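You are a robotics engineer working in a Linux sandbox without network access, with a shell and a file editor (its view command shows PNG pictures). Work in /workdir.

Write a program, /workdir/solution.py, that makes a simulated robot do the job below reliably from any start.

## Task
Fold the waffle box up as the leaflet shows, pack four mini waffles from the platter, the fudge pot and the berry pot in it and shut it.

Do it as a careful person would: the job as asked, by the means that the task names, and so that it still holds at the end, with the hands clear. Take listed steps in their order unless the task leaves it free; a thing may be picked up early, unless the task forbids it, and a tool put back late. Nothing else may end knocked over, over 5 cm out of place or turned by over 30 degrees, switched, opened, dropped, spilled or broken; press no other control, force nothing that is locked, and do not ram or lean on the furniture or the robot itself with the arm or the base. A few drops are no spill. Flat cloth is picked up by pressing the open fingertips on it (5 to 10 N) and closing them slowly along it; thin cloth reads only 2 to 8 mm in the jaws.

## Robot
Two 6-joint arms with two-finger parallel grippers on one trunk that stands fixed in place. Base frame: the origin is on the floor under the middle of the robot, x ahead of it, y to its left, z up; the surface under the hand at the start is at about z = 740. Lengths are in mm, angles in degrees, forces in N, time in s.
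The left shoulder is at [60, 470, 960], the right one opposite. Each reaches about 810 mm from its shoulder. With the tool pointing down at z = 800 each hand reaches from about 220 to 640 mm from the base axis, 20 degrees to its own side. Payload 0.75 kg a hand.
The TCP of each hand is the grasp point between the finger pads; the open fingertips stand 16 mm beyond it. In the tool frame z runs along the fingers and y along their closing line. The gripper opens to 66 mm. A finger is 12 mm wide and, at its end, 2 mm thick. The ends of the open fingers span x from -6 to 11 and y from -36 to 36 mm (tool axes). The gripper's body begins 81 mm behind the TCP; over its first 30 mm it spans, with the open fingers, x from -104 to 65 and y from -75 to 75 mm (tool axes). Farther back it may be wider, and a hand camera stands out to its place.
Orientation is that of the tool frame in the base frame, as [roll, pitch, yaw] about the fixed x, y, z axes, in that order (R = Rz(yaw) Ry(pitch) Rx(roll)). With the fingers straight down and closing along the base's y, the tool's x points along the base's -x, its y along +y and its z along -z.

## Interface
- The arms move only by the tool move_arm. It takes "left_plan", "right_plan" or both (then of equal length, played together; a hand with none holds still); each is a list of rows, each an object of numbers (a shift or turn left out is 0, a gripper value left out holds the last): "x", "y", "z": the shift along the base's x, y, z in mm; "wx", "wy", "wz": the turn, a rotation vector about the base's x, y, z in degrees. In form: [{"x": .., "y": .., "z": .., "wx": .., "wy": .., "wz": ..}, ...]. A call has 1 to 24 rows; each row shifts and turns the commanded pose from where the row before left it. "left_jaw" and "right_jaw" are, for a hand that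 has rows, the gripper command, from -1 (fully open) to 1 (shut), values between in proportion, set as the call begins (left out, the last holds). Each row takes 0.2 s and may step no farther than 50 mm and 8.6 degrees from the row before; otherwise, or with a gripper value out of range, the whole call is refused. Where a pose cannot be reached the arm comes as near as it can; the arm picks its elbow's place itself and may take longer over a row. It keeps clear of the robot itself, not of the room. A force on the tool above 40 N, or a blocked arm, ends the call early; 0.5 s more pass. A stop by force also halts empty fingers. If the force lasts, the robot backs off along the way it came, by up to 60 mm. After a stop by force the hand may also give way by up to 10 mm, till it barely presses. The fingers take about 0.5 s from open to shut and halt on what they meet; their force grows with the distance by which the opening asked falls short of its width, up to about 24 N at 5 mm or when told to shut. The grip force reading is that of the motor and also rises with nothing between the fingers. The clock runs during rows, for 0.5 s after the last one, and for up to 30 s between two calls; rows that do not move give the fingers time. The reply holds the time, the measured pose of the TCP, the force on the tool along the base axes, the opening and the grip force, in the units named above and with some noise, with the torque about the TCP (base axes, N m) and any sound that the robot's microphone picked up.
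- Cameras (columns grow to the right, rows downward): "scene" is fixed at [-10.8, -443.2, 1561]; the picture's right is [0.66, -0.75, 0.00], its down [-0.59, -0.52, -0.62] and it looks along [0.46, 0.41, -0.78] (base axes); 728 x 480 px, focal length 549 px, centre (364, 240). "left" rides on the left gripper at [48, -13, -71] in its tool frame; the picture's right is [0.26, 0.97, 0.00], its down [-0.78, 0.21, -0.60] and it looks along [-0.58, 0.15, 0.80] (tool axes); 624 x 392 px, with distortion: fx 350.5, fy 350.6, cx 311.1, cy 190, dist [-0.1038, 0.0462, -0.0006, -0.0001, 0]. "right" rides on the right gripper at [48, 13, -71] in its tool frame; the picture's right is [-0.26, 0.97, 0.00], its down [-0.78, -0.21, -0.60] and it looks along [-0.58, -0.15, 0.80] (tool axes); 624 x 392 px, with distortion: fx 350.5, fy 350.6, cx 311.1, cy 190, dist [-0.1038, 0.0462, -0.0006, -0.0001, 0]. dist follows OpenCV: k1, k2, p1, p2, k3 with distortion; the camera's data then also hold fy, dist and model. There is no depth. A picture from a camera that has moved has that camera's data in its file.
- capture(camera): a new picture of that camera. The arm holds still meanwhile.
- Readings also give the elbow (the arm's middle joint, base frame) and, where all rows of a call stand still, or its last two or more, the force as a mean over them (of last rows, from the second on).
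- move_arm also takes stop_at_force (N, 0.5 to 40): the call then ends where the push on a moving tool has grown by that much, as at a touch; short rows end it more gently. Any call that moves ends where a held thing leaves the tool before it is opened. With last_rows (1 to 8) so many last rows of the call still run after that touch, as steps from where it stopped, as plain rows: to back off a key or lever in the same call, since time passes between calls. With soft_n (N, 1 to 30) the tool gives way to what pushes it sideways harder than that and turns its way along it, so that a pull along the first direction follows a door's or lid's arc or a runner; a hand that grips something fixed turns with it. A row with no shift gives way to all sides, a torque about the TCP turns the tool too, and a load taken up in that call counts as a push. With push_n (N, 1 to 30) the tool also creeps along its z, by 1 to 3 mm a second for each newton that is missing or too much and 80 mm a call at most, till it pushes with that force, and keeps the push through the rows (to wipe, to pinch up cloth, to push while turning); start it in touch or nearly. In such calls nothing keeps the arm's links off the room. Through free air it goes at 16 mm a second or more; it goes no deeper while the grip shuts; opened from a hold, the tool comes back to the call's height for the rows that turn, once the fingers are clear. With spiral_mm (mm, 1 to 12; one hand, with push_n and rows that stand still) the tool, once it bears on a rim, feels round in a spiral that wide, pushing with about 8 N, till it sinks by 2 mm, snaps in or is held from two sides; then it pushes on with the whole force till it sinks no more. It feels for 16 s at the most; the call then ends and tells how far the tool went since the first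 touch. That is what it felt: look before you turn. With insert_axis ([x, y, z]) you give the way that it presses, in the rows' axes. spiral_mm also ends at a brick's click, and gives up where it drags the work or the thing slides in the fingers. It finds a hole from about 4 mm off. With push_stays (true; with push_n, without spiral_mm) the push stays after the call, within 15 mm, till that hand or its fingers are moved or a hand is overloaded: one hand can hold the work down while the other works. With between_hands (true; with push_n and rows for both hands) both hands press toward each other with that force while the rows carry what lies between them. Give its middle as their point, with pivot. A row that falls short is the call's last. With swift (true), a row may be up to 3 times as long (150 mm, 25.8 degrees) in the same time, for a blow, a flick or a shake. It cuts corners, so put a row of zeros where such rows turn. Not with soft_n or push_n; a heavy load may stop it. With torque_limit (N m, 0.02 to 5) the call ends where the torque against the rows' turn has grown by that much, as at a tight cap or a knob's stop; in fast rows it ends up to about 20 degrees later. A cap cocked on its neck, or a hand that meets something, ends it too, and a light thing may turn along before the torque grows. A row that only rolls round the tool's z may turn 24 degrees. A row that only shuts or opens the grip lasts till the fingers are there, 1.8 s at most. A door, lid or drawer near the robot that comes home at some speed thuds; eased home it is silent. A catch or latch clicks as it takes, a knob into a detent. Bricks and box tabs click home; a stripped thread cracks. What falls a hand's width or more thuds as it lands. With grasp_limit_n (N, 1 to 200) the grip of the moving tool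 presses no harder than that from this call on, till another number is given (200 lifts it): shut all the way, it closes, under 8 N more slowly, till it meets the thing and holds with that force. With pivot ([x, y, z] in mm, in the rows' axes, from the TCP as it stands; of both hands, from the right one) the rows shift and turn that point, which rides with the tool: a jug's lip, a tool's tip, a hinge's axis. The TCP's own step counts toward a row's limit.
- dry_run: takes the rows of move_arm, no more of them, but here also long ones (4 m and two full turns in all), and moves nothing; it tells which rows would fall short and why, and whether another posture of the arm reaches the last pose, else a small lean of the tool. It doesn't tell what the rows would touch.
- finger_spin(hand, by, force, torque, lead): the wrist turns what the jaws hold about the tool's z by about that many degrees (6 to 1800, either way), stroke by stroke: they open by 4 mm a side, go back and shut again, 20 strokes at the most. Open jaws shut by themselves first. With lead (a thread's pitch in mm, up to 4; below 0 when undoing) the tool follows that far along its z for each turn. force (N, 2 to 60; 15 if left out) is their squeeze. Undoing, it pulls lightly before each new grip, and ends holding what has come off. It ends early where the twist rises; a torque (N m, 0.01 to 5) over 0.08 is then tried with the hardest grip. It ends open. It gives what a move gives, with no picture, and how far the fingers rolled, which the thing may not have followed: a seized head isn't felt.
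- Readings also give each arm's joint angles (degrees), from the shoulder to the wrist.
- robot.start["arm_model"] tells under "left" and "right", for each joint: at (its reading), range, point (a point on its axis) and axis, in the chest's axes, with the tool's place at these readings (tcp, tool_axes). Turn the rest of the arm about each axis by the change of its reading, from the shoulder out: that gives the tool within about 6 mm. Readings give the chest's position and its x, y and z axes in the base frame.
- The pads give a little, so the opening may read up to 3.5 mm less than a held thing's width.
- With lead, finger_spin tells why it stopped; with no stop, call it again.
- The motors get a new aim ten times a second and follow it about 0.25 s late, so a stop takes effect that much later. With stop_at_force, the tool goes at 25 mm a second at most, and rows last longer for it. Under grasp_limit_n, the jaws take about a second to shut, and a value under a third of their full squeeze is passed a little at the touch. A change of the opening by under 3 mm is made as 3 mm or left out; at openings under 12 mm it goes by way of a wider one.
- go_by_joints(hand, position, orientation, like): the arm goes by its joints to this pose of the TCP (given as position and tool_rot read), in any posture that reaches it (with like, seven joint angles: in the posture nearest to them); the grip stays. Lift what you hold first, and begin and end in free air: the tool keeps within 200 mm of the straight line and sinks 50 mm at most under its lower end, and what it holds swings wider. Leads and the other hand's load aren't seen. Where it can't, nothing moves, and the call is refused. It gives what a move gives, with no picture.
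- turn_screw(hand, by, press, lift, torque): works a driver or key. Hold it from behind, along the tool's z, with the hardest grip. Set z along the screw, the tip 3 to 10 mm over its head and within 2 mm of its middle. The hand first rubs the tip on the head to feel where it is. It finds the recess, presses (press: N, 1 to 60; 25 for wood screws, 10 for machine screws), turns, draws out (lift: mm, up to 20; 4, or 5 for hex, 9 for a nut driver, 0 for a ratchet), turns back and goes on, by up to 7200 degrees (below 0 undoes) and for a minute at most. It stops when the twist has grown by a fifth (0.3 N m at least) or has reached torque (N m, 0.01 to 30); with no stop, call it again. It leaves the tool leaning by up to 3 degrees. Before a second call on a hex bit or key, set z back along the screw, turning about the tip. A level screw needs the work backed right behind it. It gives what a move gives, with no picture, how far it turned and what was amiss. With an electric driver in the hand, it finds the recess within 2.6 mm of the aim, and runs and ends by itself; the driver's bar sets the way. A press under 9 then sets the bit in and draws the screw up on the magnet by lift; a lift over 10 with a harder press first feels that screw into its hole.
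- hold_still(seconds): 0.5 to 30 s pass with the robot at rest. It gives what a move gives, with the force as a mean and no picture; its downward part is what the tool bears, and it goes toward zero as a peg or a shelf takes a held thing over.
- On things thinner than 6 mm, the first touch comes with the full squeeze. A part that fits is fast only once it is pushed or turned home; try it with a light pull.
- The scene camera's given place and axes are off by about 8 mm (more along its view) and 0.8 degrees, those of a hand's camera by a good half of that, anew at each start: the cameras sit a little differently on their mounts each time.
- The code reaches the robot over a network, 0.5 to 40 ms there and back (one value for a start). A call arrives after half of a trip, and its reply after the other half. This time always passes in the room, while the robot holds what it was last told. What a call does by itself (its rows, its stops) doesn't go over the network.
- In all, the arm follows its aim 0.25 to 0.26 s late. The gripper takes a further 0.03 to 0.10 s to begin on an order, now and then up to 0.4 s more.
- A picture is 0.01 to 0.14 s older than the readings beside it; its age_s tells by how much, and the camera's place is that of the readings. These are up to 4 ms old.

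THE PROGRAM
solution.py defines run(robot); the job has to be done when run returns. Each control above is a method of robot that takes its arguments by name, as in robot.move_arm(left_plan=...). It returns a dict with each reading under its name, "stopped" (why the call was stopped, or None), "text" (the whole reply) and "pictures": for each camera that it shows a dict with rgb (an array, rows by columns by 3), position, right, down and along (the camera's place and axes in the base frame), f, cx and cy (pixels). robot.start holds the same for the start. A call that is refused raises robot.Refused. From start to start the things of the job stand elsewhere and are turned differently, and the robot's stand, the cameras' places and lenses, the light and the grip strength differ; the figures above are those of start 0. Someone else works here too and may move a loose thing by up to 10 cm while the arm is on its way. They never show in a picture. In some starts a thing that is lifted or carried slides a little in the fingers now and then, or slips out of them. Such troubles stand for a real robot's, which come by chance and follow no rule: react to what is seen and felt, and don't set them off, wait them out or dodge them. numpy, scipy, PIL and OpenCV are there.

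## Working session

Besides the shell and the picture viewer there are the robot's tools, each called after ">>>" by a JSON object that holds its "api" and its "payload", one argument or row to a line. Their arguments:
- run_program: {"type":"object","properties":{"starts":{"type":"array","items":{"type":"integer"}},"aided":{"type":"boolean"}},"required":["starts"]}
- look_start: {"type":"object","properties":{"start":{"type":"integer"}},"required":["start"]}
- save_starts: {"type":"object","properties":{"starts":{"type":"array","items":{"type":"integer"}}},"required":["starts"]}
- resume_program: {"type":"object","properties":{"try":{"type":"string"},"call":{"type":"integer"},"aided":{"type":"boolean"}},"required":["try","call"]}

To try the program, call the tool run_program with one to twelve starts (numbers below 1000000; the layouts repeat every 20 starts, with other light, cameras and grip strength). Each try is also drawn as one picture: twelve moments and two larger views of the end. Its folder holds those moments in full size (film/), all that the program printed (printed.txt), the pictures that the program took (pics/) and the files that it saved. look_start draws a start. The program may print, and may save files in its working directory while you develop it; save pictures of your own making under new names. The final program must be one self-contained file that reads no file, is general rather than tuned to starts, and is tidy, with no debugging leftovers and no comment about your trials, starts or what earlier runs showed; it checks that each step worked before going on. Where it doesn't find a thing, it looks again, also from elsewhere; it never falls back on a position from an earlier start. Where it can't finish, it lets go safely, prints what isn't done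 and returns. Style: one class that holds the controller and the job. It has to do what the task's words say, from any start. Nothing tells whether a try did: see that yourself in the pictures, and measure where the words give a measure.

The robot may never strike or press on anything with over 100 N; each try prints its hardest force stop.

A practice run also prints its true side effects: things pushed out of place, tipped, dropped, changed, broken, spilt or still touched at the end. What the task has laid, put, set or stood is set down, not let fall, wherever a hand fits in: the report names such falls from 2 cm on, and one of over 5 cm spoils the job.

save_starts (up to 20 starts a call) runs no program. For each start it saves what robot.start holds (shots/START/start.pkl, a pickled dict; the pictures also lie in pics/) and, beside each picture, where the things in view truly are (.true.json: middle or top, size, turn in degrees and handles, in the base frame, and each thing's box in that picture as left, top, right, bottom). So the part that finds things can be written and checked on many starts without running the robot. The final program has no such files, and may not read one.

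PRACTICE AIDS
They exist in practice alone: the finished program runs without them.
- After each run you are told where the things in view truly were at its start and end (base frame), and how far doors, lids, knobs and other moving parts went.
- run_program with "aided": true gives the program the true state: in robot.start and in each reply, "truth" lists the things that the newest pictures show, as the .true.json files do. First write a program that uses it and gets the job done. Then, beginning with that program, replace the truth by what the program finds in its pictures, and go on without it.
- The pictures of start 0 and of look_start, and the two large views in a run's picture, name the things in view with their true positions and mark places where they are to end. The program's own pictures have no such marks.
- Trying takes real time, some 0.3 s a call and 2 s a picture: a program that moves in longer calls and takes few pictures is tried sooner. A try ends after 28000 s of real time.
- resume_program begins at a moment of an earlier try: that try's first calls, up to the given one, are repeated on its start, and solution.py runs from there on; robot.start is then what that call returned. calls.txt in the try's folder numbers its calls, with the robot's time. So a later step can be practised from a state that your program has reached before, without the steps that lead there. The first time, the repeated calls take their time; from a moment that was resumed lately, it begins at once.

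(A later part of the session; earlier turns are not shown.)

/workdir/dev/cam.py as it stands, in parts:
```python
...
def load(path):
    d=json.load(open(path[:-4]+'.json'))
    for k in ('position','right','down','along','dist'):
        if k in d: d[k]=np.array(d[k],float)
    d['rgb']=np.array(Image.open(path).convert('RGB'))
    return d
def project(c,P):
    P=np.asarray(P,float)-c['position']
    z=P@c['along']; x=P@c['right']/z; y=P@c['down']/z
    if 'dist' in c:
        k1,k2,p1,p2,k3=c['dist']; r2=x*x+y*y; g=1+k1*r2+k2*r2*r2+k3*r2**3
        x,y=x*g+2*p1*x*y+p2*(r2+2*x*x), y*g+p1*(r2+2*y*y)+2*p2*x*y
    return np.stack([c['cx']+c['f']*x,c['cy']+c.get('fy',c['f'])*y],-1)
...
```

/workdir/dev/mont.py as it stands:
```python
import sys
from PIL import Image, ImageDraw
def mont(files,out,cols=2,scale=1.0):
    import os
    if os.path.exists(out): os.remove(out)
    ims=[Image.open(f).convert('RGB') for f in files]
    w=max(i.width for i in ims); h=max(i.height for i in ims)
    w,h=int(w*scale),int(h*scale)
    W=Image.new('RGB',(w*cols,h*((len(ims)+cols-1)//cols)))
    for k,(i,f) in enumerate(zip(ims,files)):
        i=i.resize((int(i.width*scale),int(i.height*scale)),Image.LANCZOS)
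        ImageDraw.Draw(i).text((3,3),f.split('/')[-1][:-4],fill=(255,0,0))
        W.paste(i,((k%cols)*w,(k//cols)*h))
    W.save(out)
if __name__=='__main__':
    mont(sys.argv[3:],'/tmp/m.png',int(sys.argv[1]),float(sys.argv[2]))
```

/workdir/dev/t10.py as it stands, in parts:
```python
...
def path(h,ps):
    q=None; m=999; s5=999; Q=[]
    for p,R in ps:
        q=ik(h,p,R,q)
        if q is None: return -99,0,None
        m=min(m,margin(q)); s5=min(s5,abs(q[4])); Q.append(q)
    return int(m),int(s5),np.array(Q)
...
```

View /tmp/m.png

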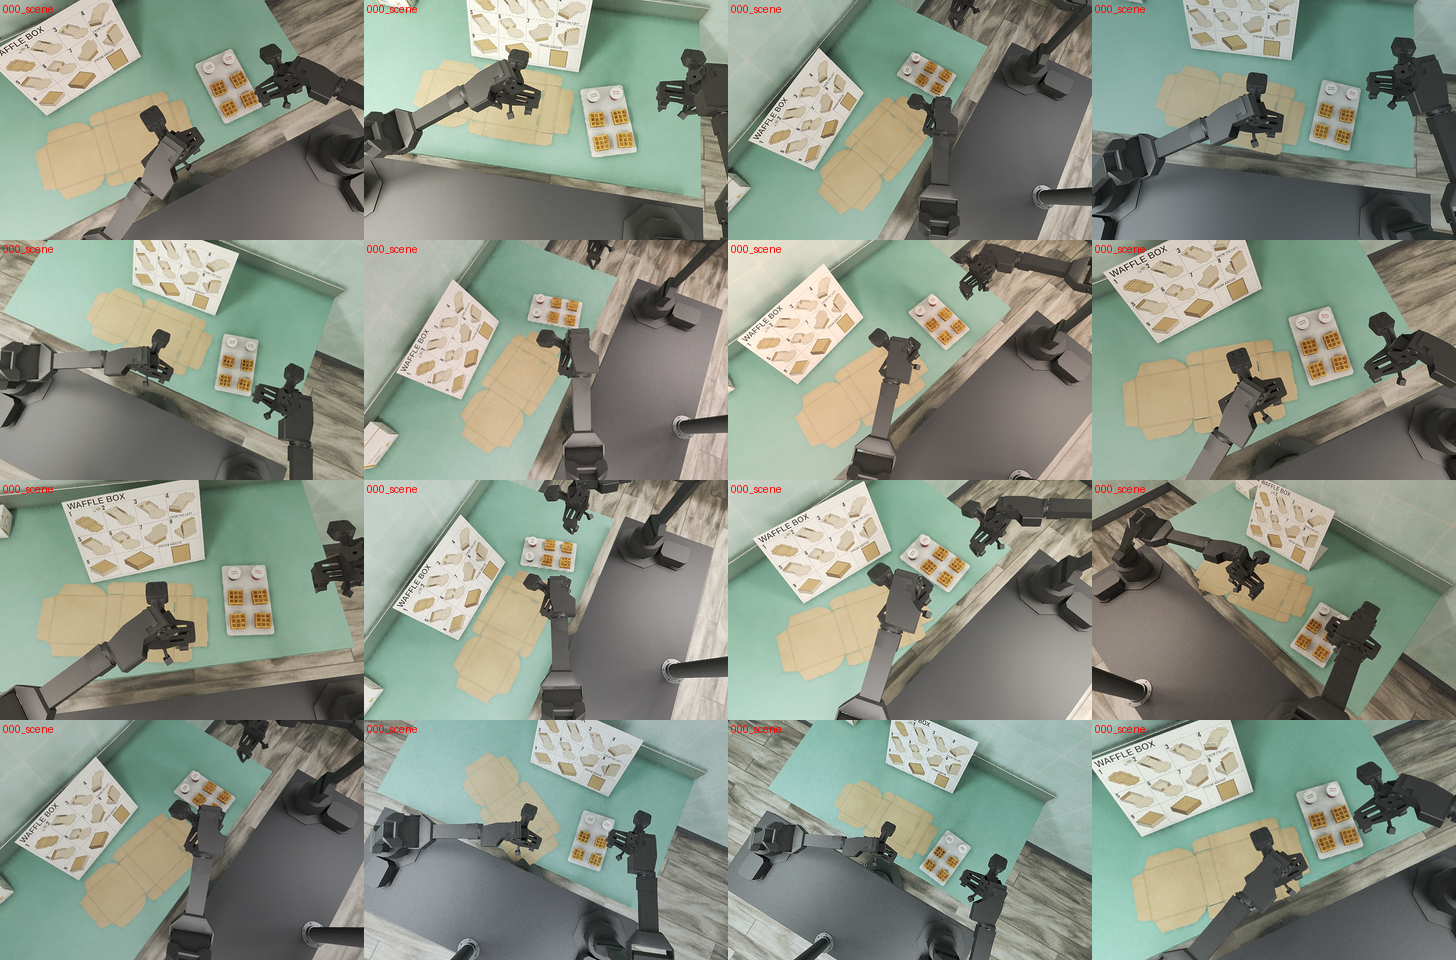

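```bash
cd /workdir; cat > dev/t14.py <<'EOF'
import sys; sys.path.insert(0,'/workdir/dev')
from lib import *
from cam import project
import json,cv2
np.set_printoptions(precision=2)
rng=np.random.default_rng(0)
def chroma(rgb):
    f=cv2.GaussianBlur(rgb.astype(np.float32),(0,0),0.8)+2; L=np.log(f)
    return np.dstack([L[...,0]-L[...,1],L[...,2]-L[...,1],L.mean(2)])
out=[]
for s in range(32):
    r=pickle.load(open(f'/workdir/shots/{s}/start.pkl','rb'))
    T=json.load(open(f'/workdir/shots/{s}/pics/000_scene.true.json'))['things']
    b=[t for t in T if t['name']=='waffle box']; p=[t for t in T if t['name']=='platter']; w=[t for t in T if t['name']=='mini waffle']
    if not(b and p and w): continue
    b=b[0]; p=p[0]; c={k:np.array(v) if isinstance(v,list) else v for k,v in r['pictures']['scene'].items()}; C=chroma(c['rgb'])
    def samp(P):
        uv=project(c,P).round().astype(int); ok=(uv[:,0]>=0)&(uv[:,0]<728)&(uv[:,1]>=0)&(uv[:,1]<480); v=C[uv[ok,1],uv[ok,0]]; return v
    B=lambda t,P:np.array(t['centre'])+P@Rz(t['yaw']).T
    card=samp(B(b,np.c_[rng.uniform(-80,80,500),rng.uniform(-150,330,500),np.zeros(500)])); card=card[card[:,2]>np.percentile(card[:,2],90)-.3]
    tab=samp(np.c_[rng.uniform(330,650,500),rng.uniform(450,560,500),np.full(500,740)]); tab=tab[tab[:,0]<np.percentile(tab[:,0],10)+.12]
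    pl=samp(B(p,np.c_[rng.uniform(-3,3,200),rng.uniform(-100,100,200),np.full(200,4)])); pl=pl[pl[:,2]>np.percentile(pl[:,2],70)]
    wa=samp(np.concatenate([B(t,np.c_[rng.uniform(-15,15,50),rng.uniform(-15,15,50),np.full(50,10)]) for t in w]))
    m=[np.median(x,0) for x in (tab,card,pl,wa)]
    print(s,m[0],'card',m[1]-m[0],'plat',m[2]-m[0],'waf',m[3]-m[0],'sd',tab.std(0)[:2])
EOF
python3 dev/t14.py 2>&1 | cut -c1-150; python3 dev/mont.py 3 0.75 runs/076_start3/pics/*right.png 2>/dev/null; ls runs/076_start3/pics | grep png | tail -20 | tr '\n' ' '
```

```text
0 [-0.23 -0.06  5.16] card [ 0.29 -0.16 -0.02] plat [0.22 0.02 0.04] waf [ 0.53 -0.67 -0.53] sd [0.02 0.01]
1 [-0.25 -0.07  4.98] card [ 0.35 -0.15  0.  ] plat [0.26 0.05 0.11] waf [ 0.55 -0.56 -0.42] sd [0.02 0.01]
2 [-0.16 -0.09  5.23] card [ 0.28 -0.16 -0.06] plat [ 0.21  0.04 -0.01] waf [ 0.5  -0.59 -0.54] sd [0.02 0.01]
3 [-0.21 -0.04  5.2 ] card [ 0.24 -0.16 -0.05] plat [0.18 0.02 0.  ] waf [ 0.47 -0.65 -0.55] sd [0.02 0.01]
4 [-0.17 -0.07  5.12] card [ 0.25 -0.16 -0.01] plat [0.19 0.03 0.1 ] waf [ 0.48 -0.63 -0.46] sd [0.03 0.02]
5 [-0.15 -0.08  5.36] card [ 0.22 -0.14 -0.11] plat [ 0.15  0.03 -0.02] waf [ 0.42 -0.66 -0.55] sd [0.01 0.01]
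6 [-0.22 -0.06  5.09] card [ 0.26 -0.16 -0.05] plat [0.19 0.03 0.  ] waf [ 0.48 -0.66 -0.55] sd [0.02 0.01]
7 [-0.22 -0.06  5.18] card [ 0.3  -0.15 -0.03] plat [0.22 0.04 0.01] waf [ 0.48 -0.48 -0.45] sd [0.02 0.01]
8 [-0.19 -0.09  5.13] card [ 0.31 -0.19 -0.05] plat [ 0.21  0.03 -0.05] waf [ 0.56 -0.6  -0.6 ] sd [0.02 0.01]
9 [-0.21 -0.08  5.18] card [ 0.3  -0.17 -0.07] plat [0.22 0.04 0.04] waf [ 0.52 -0.64 -0.52] sd [0.02 0.01]
10 [-0.17 -0.1   5.2 ] card [ 0.28 -0.17 -0.07] plat [ 0.21  0.03 -0.01] waf [ 0.45 -0.55 -0.43] sd [0.02 0.01]
11 [-0.23 -0.04  5.09] card [ 0.26 -0.13 -0.02] plat [0.2  0.03 0.04] waf [ 0.46 -0.6  -0.47] sd [0.02 0.  ]
12 [-0.23 -0.1   5.05] card [ 0.32 -0.17 -0.05] plat [0.24 0.04 0.06] waf [ 0.56 -0.61 -0.52] sd [0.02 0.01]
13 [-0.21 -0.07  5.08] card [ 0.29 -0.17  0.  ] plat [0.21 0.04 0.12] waf [ 0.53 -0.63 -0.42] sd [0.02 0.01]
14 [-0.27 -0.04  5.11] card [ 0.3  -0.16 -0.02] plat [0.22 0.03 0.02] waf [ 0.57 -0.65 -0.59] sd [0.02 0.01]
15 [-0.26 -0.05  5.15] card [ 0.3  -0.15 -0.04] plat [ 0.23  0.02 -0.03] waf [ 0.55 -0.61 -0.62] sd [0.02 0.01]
16 [-0.17 -0.06  5.18] card [ 0.25 -0.13 -0.01] plat [0.18 0.03 0.1 ] waf [ 0.45 -0.59 -0.39] sd [0.02 0.01]
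17 [-0.13 -0.12  5.17] card [ 0.27 -0.17 -0.07] plat [ 0.19  0.04 -0.03] waf [ 0.5  -0.58 -0.56] sd [0.02 0.01]
18 [-0.22 -0.12  5.02] card [ 0.34 -0.19 -0.03] plat [0.24 0.05 0.12] waf [ 0.54 -0.58 -0.4 ] sd [0.02 0.01]
20 [-0.17 -0.08  5.27] card [ 0.24 -0.17 -0.07] plat [ 0.18  0.02 -0.07] waf [ 0.45 -0.6  -0.56] sd [0.02 0.01]
21 [-0.13 -0.07  5.22] card [ 0.26 -0.16 -0.03] plat [0.19 0.03 0.09] waf [ 0.49 -0.64 -0.5 ] sd [0.02 0.01]
22 [-0.1  -0.11  5.24] card [ 0.25 -0.13 -0.02] plat [0.19 0.03 0.04] waf [ 0.47 -0.63 -0.47] sd [0.02 0.01]
23 [-0.16 -0.1   5.13] card [ 0.28 -0.17 -0.03] plat [0.21 0.03 0.07] waf [ 0.47 -0.59 -0.4 ] sd [0.02 0.01]
24 [-0.17 -0.09  5.17] card [ 0.26 -0.16 -0.04] plat [0.19 0.03 0.03] waf [ 0.47 -0.63 -0.47] sd [0.02 0.01]
25 [-0.19 -0.07  5.23] card [ 0.27 -0.16 -0.04] plat [0.21 0.03 0.05] waf [ 0.21 -0.04 -0.09] sd [0.02 0.01]
26 [-0.17 -0.07  5.29] card [ 0.26 -0.15 -0.03] plat [0.19 0.03 0.06] waf [ 0.46 -0.6  -0.45] sd [0.02 0.01]
27 [-0.14 -0.13  5.08] card [ 0.29 -0.17 -0.05] plat [ 0.22  0.02 -0.07] waf [ 0.55 -0.63 -0.83] sd [0.02 0.01]
28 [-0.22 -0.07  5.06] card [ 0.32 -0.16 -0.02] plat [0.23 0.04 0.08] waf [ 0.56 -0.59 -0.6 ] sd [0.02 0.01]
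29 [-0.2  -0.03  5.2 ] card [ 0.23 -0.13 -0.04] plat [0.17 0.03 0.  ] waf [ 0.41 -0.53 -0.45] sd [0.02 0.01]
30 [-0.26 -0.05  5.2 ] card [ 0.29 -0.18 -0.06] plat [0.22 0.03 0.01] waf [ 0.54 -0.6  -0.58] sd [0.02 0.01]
31 [-0.29 -0.08  5.23] card [ 0.36 -0.17 -0.07] plat [ 0.26  0.04 -0.05] waf [ 0.6  -0.61 -0.69] sd [0.02 0.01]
666_scene.png 672_left.png 673_right.png 674_scene.png 689_right.png 702_right.png 715_right.png 729_right.png 745_right.png 759_right.png 771_right.png 782_right.png 798_right.png 812_right.png 827_right.png 837_right.png 839_left.png 840_right.png 841_scene.png 
```

```bash
cd /workdir; python3 dev/mont.py 2 1 runs/076_start3/pics/{673,689,702,759,771,840}_right.png
```

```text
(no output)
```

View /tmp/m.png

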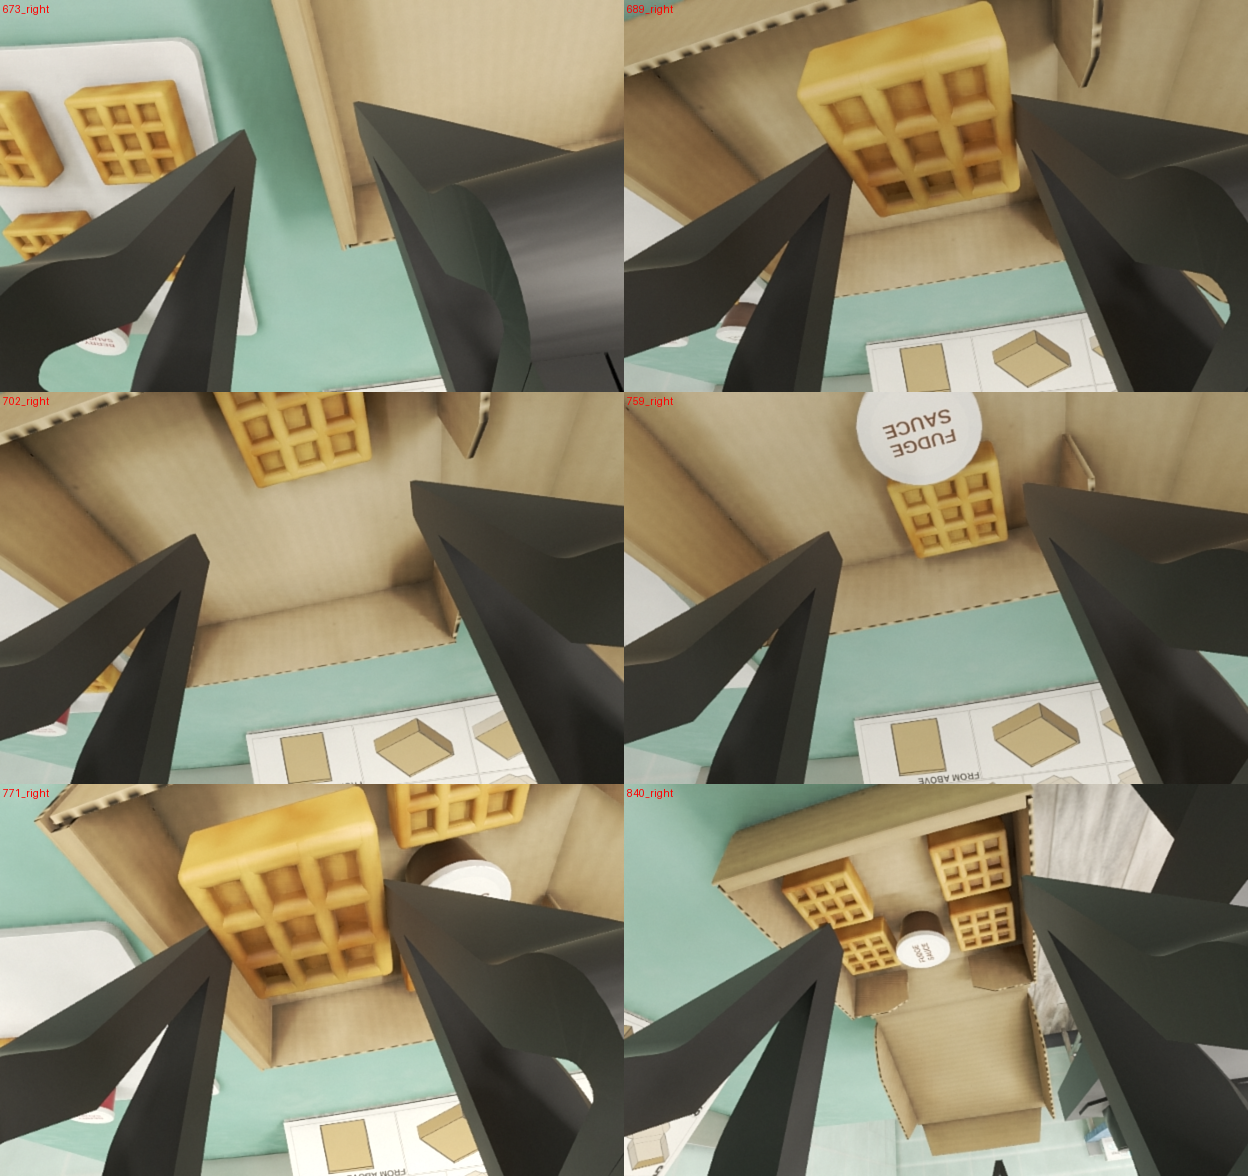

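```bash
cd /workdir; for r in 047 051 063 067 069 070 071; do echo "== $r"; tail -n +4 runs/${r}_start3/solution.py; done; echo; cat runs/047_start3/printed.txt | cut -c1-140 | head -50
```

```text
== 047
    d=Exp(robot,'/workdir/marks/a037.pkl'); cams=['left','scene']
    h='left'; d.sync('',cams=cams)
    for o,out,flip in (((-91.7,70),180,True),((91.7,70),0,False)):
        d.clamp(h,o,out,flip,33,83); d.rep(h,'clamp',cams)
        if out==0: d.carry(h,o,out,flip,33,(358,50,-8))
        d.bend(h,o,out,flip,33,145,30,'',cams)
    d.mark('a')
    d.hold('left',0,50,d.pt(-90,35,0),20); cams=['right','scene']; d.sync('',cams=cams)
    d.ear2('right',1,-1,a0=-8,flip=1,cams=cams); d.ear2('right',-1,-1,a0=-8,flip=-1,cams=cams)
    d.mark('b')
== 051
    d=Exp(robot,'/workdir/marks/a047.pkl'); cams=['right','scene']
    HR=lambda:d.pt(-90,37,180)
    d.hold('left',0,58,HR(),20); d.sync('',cams=cams)
    d.ear2('right',1,-1,A=147,a0=-8,flip=1); d.ear2('right',-1,-1,A=147,a0=-8,flip=1)
    h='right'; X=13; o,out,flip=(X,-154.4),-90,True; ln=17
    d.unhold('left'); d.sync('',cams=cams); d.mark('b')
    d.raise_panel(h,(0,-153),out,49.6,flip,'in',None,tilts=(26,38,38),d0=5,T=6); d.sync('',cams=cams)
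    th=d.ang['in']+d.ang['top']+d.ang['fw']
    r=d.scoop(h,o,out,48.2,flip,th,35,'in',cams,lean=ln)
    B=lambda a,r=r:d.bp(o,out,flip,a,r,ln)
    d.move(right=[B(a) for a in (65,75,90)],w=6); d.slide(h,lambda:B(90),(350,15,0)); d.rep(h,'carried',cams); d.mark('c')
    d.move(right=[B(a) for a in np.linspace(90,137,6)],w=5,F={h:(0,0,-4)}); d.rep(h,'bent',cams); d.robot.hold_still(seconds=30)
    d.move(right=[B(a) for a in np.linspace(137,85,6)],w=6,F={h:(0,0,0)}); d.slide(h,lambda:B(85),(358,50,-3))
    d.hold('left',0,58,HR(),20); d.look('held',cams=cams); d.mark('d')
    def Kc(al,t,r=r): y,z=d.corner(al); return d.bp((X,y),out,flip,90+t,r,ln,z-1.5)
    d.move(right=[Kc(a,min(a*.8-5,24)) for a in np.linspace(0,44,7)],v=8); d.rep(h,'carried',cams)
    d.robot.hold_still(seconds=15)
    d.move(right=[Kc(a,a*.5) for a in (36,30,22)],v=8); d.move(right=Kc(22,11),right_jaw=1-30/33,rows=3); d.move(right=Kc(22,11,80),right_jaw=-1); d.sync('rest',cams=cams)
    A=lambda *a:d.rollpose(h,*a)
    def O(al,r): a=np.radians(al); return -96.7-r*np.cos(a)-1.5*np.sin(a),1.5+r*np.sin(a)-1.5*np.cos(a)
    d.move(right=A(-170,70,30,66)); d.move(right=A(-165,12,42,66)); d.move(right=A(-145,9,45,66),v=8)
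    for al in (30,50,70,86):
        a=np.radians(al); d.move(right=A(*O(al,45),45,66),F={h:d.V(0,np.sin(a),np.cos(a))*2.5},v=6)
    d.rep(h,al,cams); d.mark('h')
== 063
    d=Exp(robot,'/workdir/marks/b051.pkl'); cams=['right','scene']
    h='right'; out,flip=-90,True
    d.hold('left',0,58,d.pt(-90,37,180),20); d.sync('held',cams=cams)
    d.raise_panel(h,(0,-147.6),out,55,flip,'in',['scene'],tilts=(26,38,38),d0=4.5,T=6); d.sync('',cams=cams); d.mark('p')
    A=lambda *a:d.rollpose(h,*a,X=0)
    def O(al,ph,s):
        a=np.radians(al); b=np.radians(al+ph); return -96.7-50.9*np.cos(a)-s*np.cos(b)-1.5*np.sin(b),1.5+50.9*np.sin(a)+s*np.sin(b)-1.5*np.cos(b)
    d.move(right=A(-170,70,10,66),right_jaw=-1); d.move(right=A(-215,50,35,66)); d.move(right=A(-212,14,45,66)); d.move(right=A(-185,9,45,66),v=8); d.rep(h,'under',cams)
    for al,ph,t in ((0,42,45),(20,44,45),(45,44,45),(70,44,42),(89,44,35),(90,65,30),(90,85,22),(90,100,15)):
        b=np.radians(al+ph); d.move(right=A(*O(al,ph,32),t,66),F={h:d.V(0,np.sin(b),np.cos(b))*(1.5 if al<80 else 3.5)},v=6); d.rep(h,(al,ph),cams)
    d.mark('q'); d.robot.hold_still(seconds=15)
    d.move(right=[A(*O(al,ph,32),30,66) for al,ph in ((85,85),(75,70),(60,60),(45,55))],F={h:(0,0,0)},v=8); d.rep(h,'rest',cams); d.mark('r')
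== 067
    d=Exp(robot,'/workdir/marks/r063.pkl'); cams=['right','scene']
    h='right'
    A=lambda *a:d.rollpose(h,*a,X=0)
    def still(n,**kw):
        d.r=d.robot.move_arm(right_plan=[{}]*n,**kw); print([(k,v) for k,v in d.r.items() if 'sound' in k or 'click' in str(v)[:2000] and k!='text'],end='')
    def I(y,z,t,g):
        p=A(y-g*np.cos(np.radians(t)),z-g*np.sin(np.radians(t)),t,g); d.at[h][1]*=-1; return p
    def O(al,ph,s):
        a=np.radians(al); b=np.radians(al+ph); return -96.7-50.9*np.cos(a)-s*np.cos(b)-1.5*np.sin(b),1.5+50.9*np.sin(a)+s*np.sin(b)-1.5*np.cos(b)
    d.move(right=[I(-75,112,25,66),I(-145,112,25,66),I(-140,82,25,66)])
    for al,ph in ((60,55),(88,65),(90,92)):
        b=np.radians(al+ph); d.move(right=I(*O(al,ph,45),25,66),F={h:d.V(0,np.sin(b),np.cos(b))*(1.5 if al<80 else 3)},v=6)
    d.move(right=I(-51,52,10,51),right_jaw=1-51/33,rows=4,w=4); G=51
    for ps in (12,24,36,46,55,63,69):
        a=np.radians(ps); s=40+ps/30; y,z=-89.9+s*np.cos(a)+1.5*np.sin(a),52.4-s*np.sin(a)+1.5*np.cos(a); g=y+98.5
        d.move(right=I(y,z,max(0,10-ps/3),g),right_jaw=1-G/33,rows=3,w=4,F={h:(0,0,-5)}); d.settle(h,n=1,tol=2); d.rep(h,(ps,round(y),round(z)),cams); G=g
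    d.mark('i')
    d.move(right=A(-98.5,10,0,G),right_jaw=1-G/33,rows=3); d.settle(h,n=2,tol=1.5); d.rep(h,'low',cams)
    d.move(right=A(-98.2,10,0,10),right_jaw=1,rows=3,F={h:(0,0,0)}); d.rep(h,'sq',cams)
    for i in range(2): still(10); d.rep(h,'shut',cams)
    d.rep('left'); d.mark('j')
    still(10,right_jaw=0); d.rep(h,'open',cams); d.mark('k')
== 069
    d=Exp(robot,'/workdir/marks/j067.pkl'); cams=['right','scene']
    h='right'
    A=lambda *a:d.rollpose(h,*a,X=0)
    def still(n,**kw):
        d.r=d.robot.move_arm(right_plan=[{}]*n,**kw); print([(k,v) for k,v in d.r.items() if 'sound' in k or 'click' in str(v)[:2000] and k!='text'],end='')
    def ang(): print('   ',{k:d.ang[k] for k in ('fw','top','in','Nfe','Ffe')})
    for f in (12,8,5,3,2):
        still(12,right_jaw=1,grasp_limit_n=f); d.rep(h,f,cams); ang()
    d.mark('m')
    d.move(right=A(-98.2,8,0,10),rows=5,F={h:(0,0,-8)}); d.rep(h,'down',cams); ang()
    still(10,right_jaw=0); d.rep(h,'open',cams); ang(); d.mark('k')
== 070
    d=Exp(robot,'/workdir/marks/k069.pkl'); cams=['right','scene']
    h='right'
    def ang(): print('   ',{k:d.ang[k] for k in ('fw','top','in','N','F')})
    A=lambda *a:d.rollpose(h,*a,X=0)
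    d.move(right=A(-108,20,0,33),F={h:(0,0,0)},grasp_limit_n=200); d.move(right=A(-108,80,0,33))
    R=d.pt(90,0,0); d.at[h]=np.array([3.5,0,16]); P=lambda z:tip(d.W(0,-92,z),R)
    d.move(right=P(75),right_jaw=-1); d.move(right=P(62)); d.settle(h); d.move(right=P(57),v=3)
    d.move(right=P(55),F={h:(0,0,-15)},rows=5); d.rep(h,'press',cams); ang()
    d.move(right=P(57),F={h:(0,0,0)},rows=2); d.move(right=P(100)); d.robot.hold_still(seconds=5); d.rep(h,'up',cams); ang()
    d.unhold('left',90); d.move(right=P(100)); d.jmove(left=d.earpose(-1,1,-8,110)); d.sync('',cams=['left','scene']); d.mark('l')
    for X in (0,55,-55):
      for rs in (1,-1):
        Rr=d.pt(90,0,90*rs); pr=tip(d.W(X,-93.3,25),Rr)
        o=[]
        for sx in (-1,1):
            for fl in (1,-1):
                L=[d.earpose(sx,1,a,33,flip=fl) for a in (-8,45,100,147)]
                t=d.dry(left=L,right=[pr]*4); o.append('ok' if 'every row' in t else t[-60:].replace('\n',' '))
        print(X,rs,'cam',d.Bx(pr[0]+Rr[:,0]*50)[0].round(),o)
== 071
    d=Exp(robot,'/workdir/marks/l070.pkl'); cams=['left','scene']
    h='right'; C=lambda z:tip(d.W(0,-93.3,z),d.pt(90,0,90),x=1.5); d.at[h]=np.array([1.5,0,16])
    d.move(right=C(90),right_jaw=1-36/33); d.move(right=C(25)); d.settle(h); d.move(right=C(25),right_jaw=1,rows=5); d.press(h,12); d.rep(h,'clamped',cams)
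    d.ear2('left',-1,1,A=147,a0=-8,flip=-1,tag='Nbe',cams=cams)
    d.ear2('left',1,1,A=147,a0=-8,flip=1,tag='Fbe',cams=cams)
    d.jmove(left=((300,330,900),D)); d.press(h,0); d.slide(h,lambda:C(25.5),(400,30,15)); d.move(right=C(25),right_jaw=1-30/33,rows=3); d.move(right=C(100)); d.park(h); d.sync('moved',cams=cams); d.mark('m')

   (374.3,75.3,0.2|0) F=82 N=80
clamp l -95,69,35 F 1,-2,0 g 2.0 26   (374.3,74.6,0.2|0) N=82 F=82
 bent l -66,69,22 F -3,3,13 g 2.6 26   (373.0,74.4,-0.1|0) Nbe=-6 N=140 F=82 Nfe=-5
   rest (372.6,74.8,0.0|0) Nbe=-8 N=86 Nfe=-8 F=82
clamp l 98,69,35 F -5,3,1 g 2.0 26   (372.4,75.0,-0.1|0) F=83 N=86 Nbe=-8
 bent l 67,69,24 F 4,-3,10 g 2.6 26   (358.0,51.1,-8.2|0) Fbe=-6 F=140 Nbe=-8 N=86 Ffe=-6
   rest (356.4,52.7,-9.2|0) Fbe=-10 F=87 Ffe=-10 Nbe=-8 N=86
MARK a047 call 159
   (356.6,52.0,-8.9|0) F=87 N=86 Fbe=-10 Nbe=-8 Ffe=-10
clamp r 97,-133,32 F 1,2,6 g 2.0 26   (356.6,52.0,-8.9|0) Ffe=-8 F=89 N=86 Fbe=-10
 90 r 49,-91,32 F -4,-4,0 g 2.0 25   (356.6,52.0,-8.9|0) Ffe=89 F=90 N=86 Fbe=-10
 145 r 67,-57,33 F -2,-4,-1 g 2.0 26   (356.6,51.8,-8.9|0) Ffe=143 F=90 N=86 Fbe=-10 Nbe=-8
   rest (356.0,51.6,-9.0|0) Ffe=86 F=87 N=86 Fbe=-10 Nbe=-8
clamp r -97,-133,32 F -1,-1,7 g 2.0 26   (356.0,51.8,-8.9|0) Nfe=-8 F=87 N=89 Fbe=-10
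 90 r -49,-92,33 F 0,-2,-1 g 2.0 26   (356.0,51.6,-9.0|0) Nfe=87 F=87 N=89 Ffe=86
 145 r -57,-62,34 F -0,-9,-1 g 2.3 26   (358.8,52.6,-7.8|0) Nfe=130 N=88 F=87 Fbe=-10 Nbe=-8 Ffe=86
   rest (360.0,53.2,-7.3|0) Nfe=78 F=87 N=86 Fbe=-10 Nbe=-8
MARK b047 call 200
```

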